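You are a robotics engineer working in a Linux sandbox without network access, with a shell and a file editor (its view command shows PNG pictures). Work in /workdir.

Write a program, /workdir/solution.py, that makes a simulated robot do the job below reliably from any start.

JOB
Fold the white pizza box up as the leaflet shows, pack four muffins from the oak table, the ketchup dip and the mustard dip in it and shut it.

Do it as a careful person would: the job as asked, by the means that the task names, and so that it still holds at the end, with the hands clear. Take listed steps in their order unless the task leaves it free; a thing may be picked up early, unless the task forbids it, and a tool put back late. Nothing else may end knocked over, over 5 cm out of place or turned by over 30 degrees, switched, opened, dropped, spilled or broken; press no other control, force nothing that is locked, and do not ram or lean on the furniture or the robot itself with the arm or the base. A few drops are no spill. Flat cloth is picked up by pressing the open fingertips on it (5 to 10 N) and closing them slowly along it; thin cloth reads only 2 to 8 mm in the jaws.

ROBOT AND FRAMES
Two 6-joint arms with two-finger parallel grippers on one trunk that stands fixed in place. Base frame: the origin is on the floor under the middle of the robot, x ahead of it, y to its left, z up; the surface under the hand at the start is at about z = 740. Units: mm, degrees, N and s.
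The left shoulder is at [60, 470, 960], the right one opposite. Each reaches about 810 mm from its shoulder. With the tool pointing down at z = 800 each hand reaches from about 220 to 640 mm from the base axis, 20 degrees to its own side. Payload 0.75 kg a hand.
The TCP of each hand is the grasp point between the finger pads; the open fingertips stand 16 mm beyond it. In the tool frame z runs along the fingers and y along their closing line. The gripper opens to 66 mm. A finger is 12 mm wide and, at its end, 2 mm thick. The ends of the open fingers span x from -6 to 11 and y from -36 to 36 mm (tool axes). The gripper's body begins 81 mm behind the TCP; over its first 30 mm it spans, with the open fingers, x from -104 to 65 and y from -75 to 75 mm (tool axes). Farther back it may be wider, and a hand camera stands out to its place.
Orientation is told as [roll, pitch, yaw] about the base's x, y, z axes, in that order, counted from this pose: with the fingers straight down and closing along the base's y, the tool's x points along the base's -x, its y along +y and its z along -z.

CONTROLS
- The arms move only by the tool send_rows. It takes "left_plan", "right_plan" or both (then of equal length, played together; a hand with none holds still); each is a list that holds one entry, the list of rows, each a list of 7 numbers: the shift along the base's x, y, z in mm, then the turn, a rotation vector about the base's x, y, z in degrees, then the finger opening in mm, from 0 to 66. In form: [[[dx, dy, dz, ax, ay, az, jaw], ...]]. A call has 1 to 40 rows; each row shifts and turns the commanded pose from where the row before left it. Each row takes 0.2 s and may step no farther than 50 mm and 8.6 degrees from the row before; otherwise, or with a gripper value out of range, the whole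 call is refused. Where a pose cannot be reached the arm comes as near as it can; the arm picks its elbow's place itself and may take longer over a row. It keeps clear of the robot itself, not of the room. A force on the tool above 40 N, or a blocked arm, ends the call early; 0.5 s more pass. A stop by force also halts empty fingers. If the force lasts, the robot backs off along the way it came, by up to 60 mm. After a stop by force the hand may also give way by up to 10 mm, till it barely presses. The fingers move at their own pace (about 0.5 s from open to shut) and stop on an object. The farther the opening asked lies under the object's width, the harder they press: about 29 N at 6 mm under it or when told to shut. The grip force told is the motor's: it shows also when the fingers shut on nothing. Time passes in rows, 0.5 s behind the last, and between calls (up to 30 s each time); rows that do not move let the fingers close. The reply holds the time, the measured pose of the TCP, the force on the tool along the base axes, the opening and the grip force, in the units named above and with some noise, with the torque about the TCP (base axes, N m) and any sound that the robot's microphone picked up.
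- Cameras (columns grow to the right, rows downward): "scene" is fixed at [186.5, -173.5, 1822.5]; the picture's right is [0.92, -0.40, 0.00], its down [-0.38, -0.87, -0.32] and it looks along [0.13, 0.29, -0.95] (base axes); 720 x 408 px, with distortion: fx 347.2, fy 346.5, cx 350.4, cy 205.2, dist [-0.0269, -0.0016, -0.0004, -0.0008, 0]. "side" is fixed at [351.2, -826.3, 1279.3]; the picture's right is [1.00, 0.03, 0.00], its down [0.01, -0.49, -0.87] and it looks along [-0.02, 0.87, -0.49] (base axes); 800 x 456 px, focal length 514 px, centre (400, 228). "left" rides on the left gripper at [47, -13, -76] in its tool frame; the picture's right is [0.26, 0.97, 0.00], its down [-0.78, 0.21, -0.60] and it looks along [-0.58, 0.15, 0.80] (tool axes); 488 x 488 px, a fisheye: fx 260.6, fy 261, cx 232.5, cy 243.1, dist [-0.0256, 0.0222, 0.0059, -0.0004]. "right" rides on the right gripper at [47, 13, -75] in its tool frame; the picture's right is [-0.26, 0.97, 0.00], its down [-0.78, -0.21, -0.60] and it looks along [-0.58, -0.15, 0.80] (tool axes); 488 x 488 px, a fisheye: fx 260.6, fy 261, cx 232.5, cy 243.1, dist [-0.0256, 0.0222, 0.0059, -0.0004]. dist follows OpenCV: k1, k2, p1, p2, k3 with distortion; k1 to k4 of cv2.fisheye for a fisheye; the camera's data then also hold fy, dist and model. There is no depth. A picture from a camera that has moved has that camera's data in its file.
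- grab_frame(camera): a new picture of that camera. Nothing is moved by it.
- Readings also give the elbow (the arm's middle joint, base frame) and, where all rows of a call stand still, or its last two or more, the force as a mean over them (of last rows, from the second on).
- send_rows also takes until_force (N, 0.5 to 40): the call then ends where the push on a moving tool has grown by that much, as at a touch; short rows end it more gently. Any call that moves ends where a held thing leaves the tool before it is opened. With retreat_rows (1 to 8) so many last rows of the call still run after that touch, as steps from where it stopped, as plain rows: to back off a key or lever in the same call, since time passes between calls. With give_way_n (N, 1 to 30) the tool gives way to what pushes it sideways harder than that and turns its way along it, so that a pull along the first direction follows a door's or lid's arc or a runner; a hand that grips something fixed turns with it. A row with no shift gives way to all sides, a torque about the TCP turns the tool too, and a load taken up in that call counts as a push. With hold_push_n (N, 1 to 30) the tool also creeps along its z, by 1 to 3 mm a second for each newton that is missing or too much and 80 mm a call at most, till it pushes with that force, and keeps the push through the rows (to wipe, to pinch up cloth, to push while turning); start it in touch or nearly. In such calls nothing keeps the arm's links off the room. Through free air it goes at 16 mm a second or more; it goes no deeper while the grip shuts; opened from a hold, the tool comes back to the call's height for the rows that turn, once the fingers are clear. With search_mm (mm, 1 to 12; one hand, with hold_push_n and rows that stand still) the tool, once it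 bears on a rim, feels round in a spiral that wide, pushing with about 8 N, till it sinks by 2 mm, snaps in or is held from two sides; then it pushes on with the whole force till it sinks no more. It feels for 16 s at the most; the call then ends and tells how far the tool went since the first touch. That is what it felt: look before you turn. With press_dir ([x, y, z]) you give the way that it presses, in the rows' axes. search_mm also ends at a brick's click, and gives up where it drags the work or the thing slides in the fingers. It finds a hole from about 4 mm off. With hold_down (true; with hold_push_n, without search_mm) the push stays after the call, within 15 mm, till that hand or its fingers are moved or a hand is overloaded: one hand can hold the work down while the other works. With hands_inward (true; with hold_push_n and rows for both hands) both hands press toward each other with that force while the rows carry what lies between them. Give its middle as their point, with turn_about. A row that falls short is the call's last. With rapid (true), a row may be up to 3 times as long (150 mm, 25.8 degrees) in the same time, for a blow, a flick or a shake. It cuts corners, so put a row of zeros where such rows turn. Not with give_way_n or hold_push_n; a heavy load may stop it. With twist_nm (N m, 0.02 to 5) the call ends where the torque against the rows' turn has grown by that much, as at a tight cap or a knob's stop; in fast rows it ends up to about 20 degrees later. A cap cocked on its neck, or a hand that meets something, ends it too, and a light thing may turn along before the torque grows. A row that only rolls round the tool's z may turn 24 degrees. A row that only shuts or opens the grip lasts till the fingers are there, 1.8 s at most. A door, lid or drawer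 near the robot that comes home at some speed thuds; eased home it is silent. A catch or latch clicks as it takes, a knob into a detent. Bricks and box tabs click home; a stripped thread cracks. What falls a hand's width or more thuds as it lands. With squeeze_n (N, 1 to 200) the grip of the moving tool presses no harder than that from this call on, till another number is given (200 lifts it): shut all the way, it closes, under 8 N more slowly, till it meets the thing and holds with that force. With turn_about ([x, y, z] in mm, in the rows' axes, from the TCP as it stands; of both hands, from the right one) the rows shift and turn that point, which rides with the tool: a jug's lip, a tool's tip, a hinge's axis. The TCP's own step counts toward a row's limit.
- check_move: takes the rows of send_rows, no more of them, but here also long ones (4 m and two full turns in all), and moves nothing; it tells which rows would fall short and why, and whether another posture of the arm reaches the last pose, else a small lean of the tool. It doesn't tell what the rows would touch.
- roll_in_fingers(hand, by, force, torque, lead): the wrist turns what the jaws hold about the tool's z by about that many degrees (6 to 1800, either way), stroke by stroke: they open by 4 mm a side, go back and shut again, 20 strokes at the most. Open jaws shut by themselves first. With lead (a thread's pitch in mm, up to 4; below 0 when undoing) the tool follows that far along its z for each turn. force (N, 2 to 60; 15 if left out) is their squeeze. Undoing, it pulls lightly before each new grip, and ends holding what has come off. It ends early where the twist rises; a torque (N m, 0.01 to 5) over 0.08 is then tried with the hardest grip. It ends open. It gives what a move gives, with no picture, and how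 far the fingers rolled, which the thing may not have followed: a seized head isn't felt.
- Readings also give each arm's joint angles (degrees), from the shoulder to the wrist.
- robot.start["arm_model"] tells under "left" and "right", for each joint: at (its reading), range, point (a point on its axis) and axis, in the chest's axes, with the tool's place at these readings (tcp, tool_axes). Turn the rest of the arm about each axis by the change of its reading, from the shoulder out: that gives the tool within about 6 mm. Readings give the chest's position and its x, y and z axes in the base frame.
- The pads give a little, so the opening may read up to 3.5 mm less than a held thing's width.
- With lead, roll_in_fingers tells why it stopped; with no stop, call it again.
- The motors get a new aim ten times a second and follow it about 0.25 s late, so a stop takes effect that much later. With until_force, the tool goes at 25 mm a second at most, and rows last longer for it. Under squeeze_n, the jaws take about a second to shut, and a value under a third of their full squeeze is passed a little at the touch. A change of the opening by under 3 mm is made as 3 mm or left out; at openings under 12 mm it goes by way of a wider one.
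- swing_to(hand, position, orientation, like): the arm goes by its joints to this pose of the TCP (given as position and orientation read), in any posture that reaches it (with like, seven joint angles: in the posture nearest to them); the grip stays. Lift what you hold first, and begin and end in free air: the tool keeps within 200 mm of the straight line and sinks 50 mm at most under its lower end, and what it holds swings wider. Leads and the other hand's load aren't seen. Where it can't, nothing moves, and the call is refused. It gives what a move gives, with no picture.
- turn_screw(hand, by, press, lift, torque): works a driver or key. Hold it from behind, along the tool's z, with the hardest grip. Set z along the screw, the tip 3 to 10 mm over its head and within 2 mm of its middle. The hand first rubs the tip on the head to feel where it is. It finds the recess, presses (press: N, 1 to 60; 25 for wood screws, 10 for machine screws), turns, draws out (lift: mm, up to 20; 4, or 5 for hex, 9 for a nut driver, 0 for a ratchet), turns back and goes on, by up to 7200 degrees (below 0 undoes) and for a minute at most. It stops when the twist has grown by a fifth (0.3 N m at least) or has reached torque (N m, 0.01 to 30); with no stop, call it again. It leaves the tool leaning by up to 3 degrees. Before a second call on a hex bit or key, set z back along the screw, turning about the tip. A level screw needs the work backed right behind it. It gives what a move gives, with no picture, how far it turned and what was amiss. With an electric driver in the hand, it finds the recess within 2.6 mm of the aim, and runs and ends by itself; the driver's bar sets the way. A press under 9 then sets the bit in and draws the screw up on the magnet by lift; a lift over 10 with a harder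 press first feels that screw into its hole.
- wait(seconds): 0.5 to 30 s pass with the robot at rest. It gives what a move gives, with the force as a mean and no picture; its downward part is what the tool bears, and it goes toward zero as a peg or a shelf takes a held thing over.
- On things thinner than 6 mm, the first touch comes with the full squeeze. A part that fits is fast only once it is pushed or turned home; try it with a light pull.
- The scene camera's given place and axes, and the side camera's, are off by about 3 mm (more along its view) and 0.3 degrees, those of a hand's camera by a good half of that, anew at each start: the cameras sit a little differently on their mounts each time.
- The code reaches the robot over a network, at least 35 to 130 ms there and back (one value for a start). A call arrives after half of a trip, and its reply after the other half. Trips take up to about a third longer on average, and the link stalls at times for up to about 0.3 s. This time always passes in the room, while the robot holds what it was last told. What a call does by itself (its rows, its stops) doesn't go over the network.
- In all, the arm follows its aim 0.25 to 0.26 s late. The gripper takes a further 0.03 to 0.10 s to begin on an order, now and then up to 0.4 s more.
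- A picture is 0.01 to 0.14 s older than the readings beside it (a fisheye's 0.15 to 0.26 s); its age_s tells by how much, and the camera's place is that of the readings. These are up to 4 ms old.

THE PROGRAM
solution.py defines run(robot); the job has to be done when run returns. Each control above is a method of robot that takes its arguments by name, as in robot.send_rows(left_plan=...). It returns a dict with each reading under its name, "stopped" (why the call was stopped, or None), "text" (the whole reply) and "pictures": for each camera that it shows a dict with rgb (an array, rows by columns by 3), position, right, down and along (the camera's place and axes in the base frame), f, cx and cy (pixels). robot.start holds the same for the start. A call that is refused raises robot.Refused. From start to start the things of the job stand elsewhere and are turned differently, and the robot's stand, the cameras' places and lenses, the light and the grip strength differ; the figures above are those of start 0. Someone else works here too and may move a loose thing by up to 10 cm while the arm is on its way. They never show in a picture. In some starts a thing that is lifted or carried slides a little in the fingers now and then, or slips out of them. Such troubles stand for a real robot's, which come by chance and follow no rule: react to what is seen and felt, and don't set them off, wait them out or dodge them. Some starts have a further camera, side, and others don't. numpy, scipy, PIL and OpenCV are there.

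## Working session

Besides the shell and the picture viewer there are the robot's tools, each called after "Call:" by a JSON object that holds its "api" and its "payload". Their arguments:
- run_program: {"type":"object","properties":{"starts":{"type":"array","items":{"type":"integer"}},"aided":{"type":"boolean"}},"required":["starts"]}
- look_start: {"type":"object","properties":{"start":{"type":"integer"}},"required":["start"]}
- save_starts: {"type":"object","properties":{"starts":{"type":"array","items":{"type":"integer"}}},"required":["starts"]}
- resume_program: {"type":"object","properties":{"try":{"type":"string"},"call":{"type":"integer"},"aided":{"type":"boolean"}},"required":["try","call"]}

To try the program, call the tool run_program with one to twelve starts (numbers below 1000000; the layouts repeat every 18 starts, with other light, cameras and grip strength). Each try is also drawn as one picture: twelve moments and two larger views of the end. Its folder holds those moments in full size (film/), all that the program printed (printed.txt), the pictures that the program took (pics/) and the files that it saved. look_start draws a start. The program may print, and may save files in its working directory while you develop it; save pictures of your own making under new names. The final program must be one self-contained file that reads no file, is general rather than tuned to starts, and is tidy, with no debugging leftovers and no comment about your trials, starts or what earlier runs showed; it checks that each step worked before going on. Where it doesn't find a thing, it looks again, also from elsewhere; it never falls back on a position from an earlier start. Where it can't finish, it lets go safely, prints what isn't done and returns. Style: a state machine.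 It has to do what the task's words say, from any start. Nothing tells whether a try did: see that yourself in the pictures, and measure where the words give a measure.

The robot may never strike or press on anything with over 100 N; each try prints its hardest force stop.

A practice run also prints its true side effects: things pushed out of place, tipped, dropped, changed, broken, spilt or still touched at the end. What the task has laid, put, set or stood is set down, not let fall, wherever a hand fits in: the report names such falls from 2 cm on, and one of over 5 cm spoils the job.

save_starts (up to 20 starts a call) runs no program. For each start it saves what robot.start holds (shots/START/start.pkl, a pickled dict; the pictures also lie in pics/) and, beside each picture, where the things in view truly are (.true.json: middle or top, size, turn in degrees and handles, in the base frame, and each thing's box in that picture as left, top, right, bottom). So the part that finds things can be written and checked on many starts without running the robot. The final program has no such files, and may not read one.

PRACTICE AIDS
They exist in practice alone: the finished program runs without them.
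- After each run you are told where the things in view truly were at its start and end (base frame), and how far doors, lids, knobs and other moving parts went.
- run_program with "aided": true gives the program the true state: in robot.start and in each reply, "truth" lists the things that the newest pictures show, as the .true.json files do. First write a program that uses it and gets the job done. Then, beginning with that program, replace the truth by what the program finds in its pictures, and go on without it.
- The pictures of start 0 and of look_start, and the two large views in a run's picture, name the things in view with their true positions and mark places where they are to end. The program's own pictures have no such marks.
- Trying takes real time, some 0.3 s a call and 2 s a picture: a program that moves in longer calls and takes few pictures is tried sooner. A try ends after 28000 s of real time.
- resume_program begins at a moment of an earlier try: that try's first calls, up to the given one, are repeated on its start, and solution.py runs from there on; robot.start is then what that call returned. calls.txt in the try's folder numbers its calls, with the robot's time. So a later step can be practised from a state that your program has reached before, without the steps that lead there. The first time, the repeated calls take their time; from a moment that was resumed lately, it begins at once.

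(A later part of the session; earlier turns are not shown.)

```bash
cd /workdir && ls && wc -l src2/*.py
```

```text
__pycache__
base.py
clr.py
exp.py
fit1.py
fit2.py
fit3.py
fit4.py
fit5.py
fit6.py
fit7.py
fit8.py
geo.py
kin.py
last.sh
lg.sh
lib2.py
mk.sh
mk2.sh
mock.py
mock2.py
mont.py
pics
plan.py
pm.sh
runs
shots
smoke.py
solution.py
src
src2
start0
t.py
t_blank.py
tmp
  293 src2/a_core.py
  204 src2/b_box.py
   68 src2/c_calib.py
  117 src2/d_items.py
  130 src2/e_rig.py
   87 src2/f_keys.py
  618 src2/g_job.py
   94 src2/x_dev.py
 1611 total
```

```bash
cd /workdir && cat src2/a_core.py src2/e_rig.py src2/f_keys.py
```

```text
import re
from collections import Counter
from contextlib import suppress
from enum import Enum
from typing import NamedTuple

import numpy as np
import cv2
from scipy.ndimage import map_coordinates
from scipy.optimize import least_squares
from scipy.spatial.transform import Rotation

TABLE = 740.0
CARD = 3.0
FLOOR = TABLE + CARD


class Failed(Exception):
    """A step that did not work."""


def check(condition, trouble):
    if not condition:
        raise Failed(trouble)


# ---------------------------------------------------------------- geometry

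def vec(*a):
    return np.array(a, float)


def unit(v):
    v = np.asarray(v, float)
    return v / np.linalg.norm(v, axis=-1, keepdims=True)


def sind(a):
    return np.sin(np.radians(a))


def cosd(a):
    return np.cos(np.radians(a))


def atand(y, x):
    return np.degrees(np.arctan2(y, x))


def rx(a):
    return np.array([[1, 0, 0], [0, cosd(a), -sind(a)], [0, sind(a), cosd(a)]])


def ry(a):
    return np.array([[cosd(a), 0, sind(a)], [0, 1, 0], [-sind(a), 0, cosd(a)]])


def rz(a):
    return np.array([[cosd(a), -sind(a), 0], [sind(a), cosd(a), 0], [0, 0, 1]])


def turn(v):
    return cv2.Rodrigues(np.radians(np.asarray(v, float)))[0]


def turn_of(R):
    return Rotation.from_matrix(R).as_rotvec(degrees=True)


DOWN = np.diag([-1.0, 1.0, -1.0])
X, Y, UP = np.eye(3)


def robust_step(residual, x, sigma, prior, prior_sigma, rounds=3):
    """Gauss-Newton rounds on residuals with a Cauchy loss and a Gaussian prior."""
    W = np.diag(1 / np.asarray(prior_sigma, float) ** 2)
    for _ in range(rounds):
        e = residual(x)
        J = np.stack([(residual(x + d * 0.01) - e) / 0.01 for d in np.eye(len(x))], 1)
        w = 1 / (sigma ** 2 + e ** 2)
        x = x - np.linalg.solve(J.T @ (w[:, None] * J) + W, J.T @ (w * e) + W @ (x - prior))
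    return x


# -------------------------------------------------------------------- arms

HANDS = ("left", "right")
TIP = vec(4.5, 0, 15.5)                       # middle of the fingertips' ends, tool frame
JOINT_LOW = vec(-172, -100, 12, -172, 6, -172)
JOINT_HIGH = vec(172, 68, 170, 172, 122, 172)
STIFFNESS = vec(150, 250, 230, 60, 150, 30)    # N m per radian
CAL_SIGMA = vec(*[0.5] * 3, *[2.0] * 3, *[0.25] * 3, *[5.0] * 3, *[0.25] * 3, *[1.8] * 3)


class Arm:
    """One arm: its kinematics, its calibration and the command it was last given.

    Poses are those of the fingertips' middle. `cal` holds the joints' zero
    errors, the turn and shift of the arm's foot, and those of the camera's mount.
    """

    def __init__(self, name, start):
        self.name = name
        self.sign = -1 if name == "left" else 1
        self.shoulder = vec(60, -470 * self.sign, 960)
        self.cal = np.zeros(18)
        self.jaw = 66.0
        camera = start["pictures"][name]
        self.read(start)
        self.mount_R = self.read_R.T @ camera_axes(camera)
        self.mount_p = vec(47.05, 12.3 * self.sign, -75.45) - TIP
        self.restart(self.q)

    def read(self, reply):
        angles = reply[self.name + "_orientation"]
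        self.read_R = Rotation.from_euler("xyz", angles, degrees=True).as_matrix() @ DOWN
        self.read_p = np.array(reply[self.name + "_position"]) + self.read_R @ TIP
        q = np.array(reply[self.name + "_joint angles"], float)[[0, 1, 3, 4, 5, 6]]
        fine = self.solve(self.read_p, self.read_R)
        self.q = fine if fine is not None and np.abs(fine - q).max() < 3 else q
        self.width = reply[self.name + "_width"]
        self.grip = reply[self.name + "_finger_force"]

    def restart(self, aim):
        """Take the command to be these joint angles, with no push."""
        self.aim = aim
        self.slack, self.strain, self.push = np.zeros(6), np.zeros(6), np.zeros(3)
        self.cmd = self.links(self.aim + self.lead(self.aim))[2:]

    def links(self, q):
        upper = rz(self.sign * q[0]) @ ry(q[1])
        elbow = self.shoulder + upper @ vec(60, 0, 300)
        fore = upper @ ry(q[2])
        wrist = elbow + 300 * fore[:, 2]
        R = fore @ rz(self.sign * q[3]) @ ry(q[4]) @ rz(self.sign * q[5])
        return elbow, wrist, wrist + R @ (TIP + vec(0, 0, 200)), R

    def solve(self, p, R):
        w = p - R @ (TIP + vec(0, 0, 200)) - self.shoulder
        reach, upper, crook = np.linalg.norm(w), np.hypot(60, 300), atand(60, 300)
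        if not 50 < reach < upper + 300:
            return None
        heading = atand(w[1], w[0])
        lift = np.degrees(np.arccos((upper ** 2 + reach ** 2 - 300 ** 2) / (2 * upper * reach)))
        bend = np.degrees(np.arccos((reach ** 2 - upper ** 2 - 300 ** 2) / (600 * upper)))
        q2, q3 = atand(np.hypot(w[0], w[1]), w[2]) - lift - crook, bend + crook
        M = (rz(heading) @ ry(q2 + q3)).T @ R
        return vec(self.sign * heading, q2, q3, self.sign * atand(M[1, 2], M[0, 2]),
                   np.degrees(np.arccos(np.clip(M[2, 2], -1, 1))), self.sign * atand(M[2, 1], -M[2, 0]))

    def pose(self, q=None, cal=None):
        """The true pose at these joint readings."""
        cal = self.cal if cal is None else cal
        p, R = self.links((self.q if q is None else q) + cal[:6])[2:]
        foot = turn(cal[6:9])
        return self.shoulder + foot @ (p - self.shoulder) + cal[9:12], foot @ R

    def joints(self, p, R):
        """The joint readings for a true pose, or None out of reach."""
        foot = turn(self.cal[6:9])
        q = self.solve(self.shoulder + foot.T @ (p - self.cal[9:12] - self.shoulder), foot.T @ R)
        if q is None:
            return None
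        q = q - self.cal[:6]
        return q if (q > JOINT_LOW).all() and (q < JOINT_HIGH).all() else None

    def reaches(self, p, R):
        """Whether the arm gets to a pose without stretching straight."""
        q = self.joints(p, R)
        return q is not None and q[2] > 40

    def heading(self, p):
        return atand(p[1] - self.shoulder[1], p[0] - self.shoulder[0])

    def camera(self, q, cal=None):
        cal = self.cal if cal is None else cal
        p, R = self.pose(q, cal)
        return R @ turn(cal[12:15]) @ self.mount_R, p + R @ (self.mount_p + cal[15:18])

    def between(self, qa, qb, t):
        """Joints part of the way along a straight line, with the wrist rolling evenly."""
        q = qa + t * (qb - qa)
        (pa, Ra), (pb, Rb) = self.pose(qa), self.pose(qb)
        for _ in range(2):
            R = frame(Ra[:, 2] + t * (Rb[:, 2] - Ra[:, 2]), self.pose(q)[1][:, 1])
            straight = self.joints(pa + t * (pb - pa), R)
            if straight is None:
                break
            q = np.r_[straight[:5], q[5]]
        return q

    def torque(self, q, force):
        """The joint torques with which the fingertips exert this force."""
        tip = self.links(q)[2]
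        return np.array([(self.links(q + 0.01 * d)[2] - tip) @ force for d in np.eye(6)]) / np.radians(10)

    def lead(self, q):
        """How far the command must lie ahead of the joints to beat their friction and sag, and to push."""
        lever = np.hypot(*(self.links(q)[1] - self.shoulder)[:2]) / 400
        band = vec(0.17, 0.46 + 0.65 * lever, 0.44, 0.15, 0.2, 0.17)
        return band * self.slack + vec(0, -1.27 * lever, -0.3, 0, 0, 0) + self.strain

    def row(self, aim, jaw, push):
        """The row that takes the joints to `aim`, where the fingertips exert the force `push`."""
        strain = np.degrees(self.torque(aim, push) / STIFFNESS) if push.any() else np.zeros(6)
        self.slack = np.clip(self.slack + (aim - self.aim + 0.5 * (strain - self.strain)) / 0.15, -1, 1)
        self.aim, self.jaw, self.push, self.strain = aim, jaw, push, strain
        p, R = self.links(aim + self.lead(aim))[2:]
        step = np.r_[(p - R @ TIP) - (self.cmd[0] - self.cmd[1] @ TIP), turn_of(R @ self.cmd[1].T)]
        self.cmd = (p, R)
        return np.r_[step, jaw]


# ----------------------------------------------------------------- cameras

def camera_axes(picture):
    return Rotation.from_matrix(np.array([picture["right"], picture["down"], picture["along"]]).T).as_matrix()


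class View:
    """A picture with the camera's model and pose."""

    def __init__(self, picture, arm=None):
        self.arm = arm
        self.rgb = cv2.GaussianBlur(np.asarray(picture["rgb"], np.float32), (0, 0), 0.7)
        self.R, self.p = camera_axes(picture), np.array(picture["position"], float)
        self.focal = vec(picture["f"], picture.get("fy", picture["f"]))
        self.centre = vec(picture["cx"], picture["cy"])
        self.dist = np.r_[picture.get("dist", []), np.zeros(5)]
        self.fisheye = picture.get("model") == "fisheye"
        self.clear = np.ones(self.rgb.shape[:2], np.float32)
        if arm:
            R = self.R @ arm.mount_R.T
            q = arm.solve(self.p - R @ arm.mount_p, R)
            self.q = q if q is not None and np.abs(q - arm.q).max() < 5 else arm.q
            self.width = arm.width
            self.place()
            self.mask_hand()

    def place(self, cal=None):
        self.R, self.p = self.arm.camera(self.q, cal)

    def mask_hand(self):
        """Blank out the hand's own fingers and body, and the fisheye's dark corners."""
        h, w = self.clear.shape
        y, x = np.mgrid[:h, :w]
        self.clear[np.hypot(x - self.centre[0], y - self.centre[1]) > 1.08 * self.focal[0]] = 0
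        self.clear[int(self.centre[1] + 0.72 * self.focal[1]):] = 0
        for side in (1, -1):
            for part in finger_parts(self.width, side):
                a, b = np.triu_indices(len(part), 1)
                t = np.linspace(0, 1, 8)[:, None, None]
                points = (part[a] * t + part[b] * (1 - t)).reshape(-1, 3)
                uv = self.project(points, self.arm.mount_R, self.arm.mount_p + self.arm.cal[15:18])
                hull = cv2.convexHull(uv.round().astype(np.int32))
                cv2.fillConvexPoly(self.clear, hull, 0)
                cv2.polylines(self.clear, [hull], True, 0, 14)

    def project(self, P, R=None, p=None):
        Q = (np.asarray(P, float) - (self.p if p is None else p)) @ (self.R if R is None else R)
        k = self.dist
        if self.fisheye:
            r = np.hypot(Q[..., 0], Q[..., 1]) + 1e-9
            t = np.arctan2(r, Q[..., 2])
            t2 = np.minimum(t * t, 2.5)
            xy = Q[..., :2] * (t * (1 + t2 * (k[0] + t2 * (k[1] + t2 * (k[2] + t2 * k[3])))) / r)[..., None]
        else:
            x, y = np.moveaxis(Q[..., :2] / np.maximum(Q[..., 2:], 1e-3), -1, 0)
            r2 = np.minimum(x * x + y * y, 3)
            s = 1 + r2 * (k[0] + r2 * (k[1] + r2 * k[4]))
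            xy = np.stack([x * s + 2 * k[2] * x * y + k[3] * (r2 + 2 * x * x),
                           y * s + k[2] * (r2 + 2 * y * y) + 2 * k[3] * x * y], -1)
        return xy * self.focal + self.centre

    def sample(self, uv):
        """Colours at these pixels, and whether each shows the room."""
        flat = np.clip(uv, -1e4, 1e4).reshape(-1, uv.shape[-2], 2).astype(np.float32)
        rgb = cv2.remap(self.rgb, flat, None, cv2.INTER_LINEAR)
        clear = cv2.remap(self.clear, flat, None, cv2.INTER_LINEAR) > 0.99
        return rgb.reshape(*uv.shape[:-1], 3), clear.reshape(uv.shape[:-1])

    def plan(self, xs, ys, z):
        """The picture as a map of the level z: rows go along x, columns along y."""
        return self.sample(self.project(np.stack(np.broadcast_arrays(xs[:, None], ys, z), -1)))


def finger_parts(width, side):
    """Convex pieces of one finger, in the fingertip frame."""
    y = width / 2
    blade = [(-5, y - 0.5, 0), (5, y - 0.5, 0), (-5, y + 1.5, 0), (5, y + 1.5, 0), (-30, y + 5, -70),
             (26, y + 5, -70), (-30, y + 26, -70), (26, y + 26, -70), (-26, y + 26, -58), (22, y + 26, -58)]
    block = [(x, y + d, z) for x in (-30, 26) for d in (4, 26) for z in (-68, -94)]
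    return [np.array(part, float) * (1, side, 1) for part in (blade, block)]


# ------------------------------------------------------------------- motion

class Key(NamedTuple):
    """A pose of the fingertips, the jaws' opening there and the force that the fingertips exert."""
    p: np.ndarray
    R: np.ndarray
    jaw: float
    push: np.ndarray = np.zeros(3)

    def moved(self, shift):
        return self._replace(p=self.p + shift)

    def at(self, z):
        return self._replace(p=vec(*self.p[:2], z))

    def backed(self, way):
        return self.moved(-way * self.R[:, 2])

    def opened(self, jaw):
        return self._replace(jaw=jaw)

    def pushing(self, force):
        return self._replace(push=force + np.zeros(3))


def frame(pointing, closing):
    """The tool's axes with the fingers along `pointing` and the jaws' line near `closing`."""
    z = unit(pointing)
    x = unit(np.cross(closing, z))
    return np.stack([x, np.cross(z, x), z], 1)


def tool(pointing, closing, camera):
    """The same, with the hand's camera on the side toward `camera`."""
    R = frame(pointing, closing)
    return R if R[:, 0] @ camera > 0 else R @ rz(180)


def leaning(heading, tilt):
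    """The direction `tilt` degrees off straight down, toward `heading`."""
    return vec(sind(tilt) * cosd(heading), sind(tilt) * sind(heading), -cosd(tilt))


def steps(start, end, most):
    """Even steps that lead from `start` to `end`."""
    return np.linspace(start, end, int(abs(end - start) / most - 1e-6) + 2)[1:]


class Rig:
    """Both arms and the cameras, behind the robot's calls."""

    def __init__(self, robot):
        self.robot = robot
        self.arms = [Arm(name, robot.start) for name in HANDS]
        self.scene_pose = None
        self.clicks = 0

    def note(self, reply):
        for arm in self.arms:
            arm.read(reply)
        self.clicks += sum(line.count("click") for line in re.findall("heard.*", reply["text"]))
        return reply["stopped"]

    def look(self, arm=None):
        name = arm.name if arm else "scene"
        view = View(self.robot.grab_frame(camera=name)["pictures"][name], arm)
        if not arm and self.scene_pose:
            view.R, view.p = self.scene_pose
        return view

    def wait(self, seconds):
        self.note(self.robot.wait(seconds=seconds))

    def swing(self, arm, key):
        """Go to a pose given outright, so that the command is known exactly from here on."""
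        aim = arm.joints(key.p, key.R)
        check(aim is not None, f"the {arm.name} hand cannot reach {key.p.round()}")
        arm.restart(aim)
        p, R = arm.cmd
        try:
            why = self.note(self.robot.swing_to(
                hand=arm.name, position=(p - R @ TIP).tolist(), like=np.insert(aim, 2, 0).tolist(),
                orientation=Rotation.from_matrix(R @ DOWN).as_euler("xyz", degrees=True).tolist()))
        except self.robot.Refused as refusal:
            why = str(refusal)
        if why:
            arm.restart(arm.q)
            raise Failed(why)

    def move(self, paths, speed, **options):
        """Take the fingertips in straight lines through keys, {arm: [key, ...]}, at so many mm a second."""
        aims = {arm: [] for arm in paths}
        last = {arm: (arm.aim, arm.jaw, arm.push) for arm in paths}
        for keys in zip(*paths.values()):
            goals, count = {}, 1
            for arm, key in zip(paths, keys):
                q, (q0, _, push) = arm.joints(key.p, key.R), last[arm]
                check(q is not None, f"the {arm.name} hand cannot reach {key.p.round()}")
                goals[arm] = (q, key.jaw, key.push)
                count = max(count, np.linalg.norm(key.p - arm.pose(q0)[0]) / (0.2 * speed),
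                            np.abs(q - q0).max() / min(7.0, 2 + 0.04 * speed), np.linalg.norm(key.push - push) / 4)
            for arm in paths:
                (qa, ja, fa), (qb, jb, fb) = last[arm], goals[arm]
                aims[arm] += [(arm.between(qa, qb, t), ja + t * (jb - ja), fa + t * (fb - fa))
                              for t in np.linspace(0, 1, int(np.ceil(count)) + 1)[1:]]
            last = goals
        self.play(aims, **options)

    def play(self, aims, carrying=False, **options):
        """Send joint aims, {arm: [(joints, jaw, push), ...]}, as rows."""
        rows = {arm: [] for arm in aims}
        for step in zip(*aims.values()):
            shifts = [arm.row(*aim) for arm, aim in zip(aims, step)]
            parts = int(max(max(np.linalg.norm(s[:3]) / 48, np.linalg.norm(s[3:6]) / 8.3) for s in shifts)) + 1
            for arm, s in zip(aims, shifts):
                rows[arm] += [[*(s[:6] / parts).tolist(), float(np.clip(s[6], 0, 66))]] * parts
        done, count = 0, len(next(iter(rows.values())))
        while done < count:
            plans = {arm.name + "_plan": [r[done:done + 40]] for arm, r in rows.items()}
            why = self.note(self.robot.send_rows(**plans, **options))
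            if not why:
                done += 40
            elif "left the tool" in why and not carrying:
                done += int(re.search(r"row (\d+)", why).group(1))
            else:
                for arm in aims:
                    arm.restart(arm.q)
                raise Failed(why)


# ------------------------------------------ hand poses, in the box's frame

TOUCH = 1.0                                    # the pads touch this far ahead of the fingertips
WALL = 93.3                                    # the middle of the doubled front wall


def resting(arm, x, y, lean=27, jaw=50):
    """Both open fingertips on the flat card, the hand leaning back to its own side."""
    return Key(vec(x, y, 1.2 + 5.5 * sind(lean)), tool(leaning(90 * arm.sign, lean), X, -arm.sign * Y), jaw)


def prodding(y, z, lean, push=(0, 0), jaw=0):
    """The right hand's fingertips in the box's middle plane, pointing toward the front wall."""
    return Key(vec(0, y, z), tool(leaning(90, lean), vec(0, cosd(lean), sind(lean)), -X), jaw, vec(0, *push))


def pegging(y, z, push=(0, 0)):
    """The left hand's open fingertips side by side, reaching in low over the front wall."""
    return Key(vec(0, y, z), tool(leaning(-90, 60), X, UP), 50, vec(0, *push))


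def front_pad(y, z, tilt, jaw, inward=0.0, upward=0.0):
    """The left hand's jaws across the front wall's crease, with the outer fingertip at y and z."""
    out = Y * cosd(tilt) - UP * sind(tilt)
    return Key(vec(0, y, z + TOUCH) - out * jaw / 2, tool(leaning(-90, tilt), out, -X), jaw, vec(0, -inward, upward))


def inner_pad(y, z, tilt, jaw, inward=0.0, upward=0.0):
    """The same, with the inner fingertip there."""
    return front_pad(y + jaw * cosd(tilt), z - jaw * sind(tilt), tilt, jaw, inward, upward)


def on_wall(z, jaw=0, tilt=0):
    """The left hand's jaws about the front wall, with the box tipped forward by `tilt`."""
    R, pivot = rx(-tilt), vec(0, 98, -CARD)
    return Key(pivot + R @ (vec(0, WALL, z) - pivot), R @ tool(-UP, Y, -X), jaw)


def under_lid(angle, radius):
    """The right hand's shut fingertips under the lid, at that angle and distance from the back crease."""
    return prodding(-96.6 - radius * cosd(angle), radius * sind(angle) - 1.5, 68)


def cupping(rise, force=0, jaw=66, lean=50, way=None):
    """One right fingertip behind the back wall and one `way` up the lid, which stands `rise` degrees open."""
    if way is None:
        way = min((jaw * cosd(lean) - 2 + 2.5 * sind(rise)) / cosd(rise), 60)
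    p = vec(-96.6, 55.3) + rz(rise)[:2, :2] @ (way, 2.5) - vec(cosd(lean), sind(lean)) * jaw / 2
    return prodding(*p, lean, (force * sind(rise), -force * cosd(rise)), jaw)


class Side:
    """A side wall (s = 1: the far one) as a hand that leans toward its own side works it at this y."""
    DEPTH = 57.3

    def __init__(self, s, y, lean):
        self.point, self.out, self.along, self.lean = vec(91.5 * s, y, 0), s * X, s * Y, lean

    def pad(self, r, z, tilt, jaw, inward=0.0, upward=0.0):
        """The low corner of the outer finger's pad r out from the crease and z above the card."""
        out, up = self.out * cosd(tilt) - UP * sind(tilt), UP * cosd(tilt) + self.out * sind(tilt)
        R = tool(-up * cosd(self.lean) - self.along * sind(self.lean), out, self.along)
        p = self.point + r * self.out + (z + TOUCH) * UP - out * jaw / 2 + up * 5.5 * sind(self.lean)
        return Key(p, R, jaw, upward * UP - inward * self.out)

    def lifting(self, angle, force):
        """That pad pressed against the wall's free edge, which it has raised to this angle."""
        c, s = cosd(angle), sind(angle)
        return self.pad(self.DEPTH * c, self.DEPTH * s - 3, 5, 50, force * c + 3 * s, min(angle - 3, 3) * c - force * s)

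    def sweeping(self, angle, force):
        """That pad behind the wall, which it holds at this angle."""
        slope = max(angle, 80)
        r = self.DEPTH * cosd(angle) + 1.5 * sind(angle) - 11 * cosd(slope)
        z = self.DEPTH * sind(angle) - 1.5 * cosd(angle) - 11 * sind(slope) - 1.5
        jaw = np.interp(angle, (80, 100), (60, 30))
        return self.pad(r, max(z, -1.0), 10, jaw, force * sind(slope), force * cosd(slope))


def pinching(name, angles, point, pointing, camera, lean=(0, 0, 0)):
    """Shut jaws on a panel; the point and the two directions are given on the flat blank."""
    R, t = (part[list(PANELS).index(name)] for part in Box((0, 0, 0), angles).frames())
    down = R @ pointing + lean
    down -= (down @ R[:, 2]) * R[:, 2]
    return Key(R @ vec(*point, -CARD / 2) + t - FLOOR * UP, tool(down, R[:, 2], R @ camera), 0)
```

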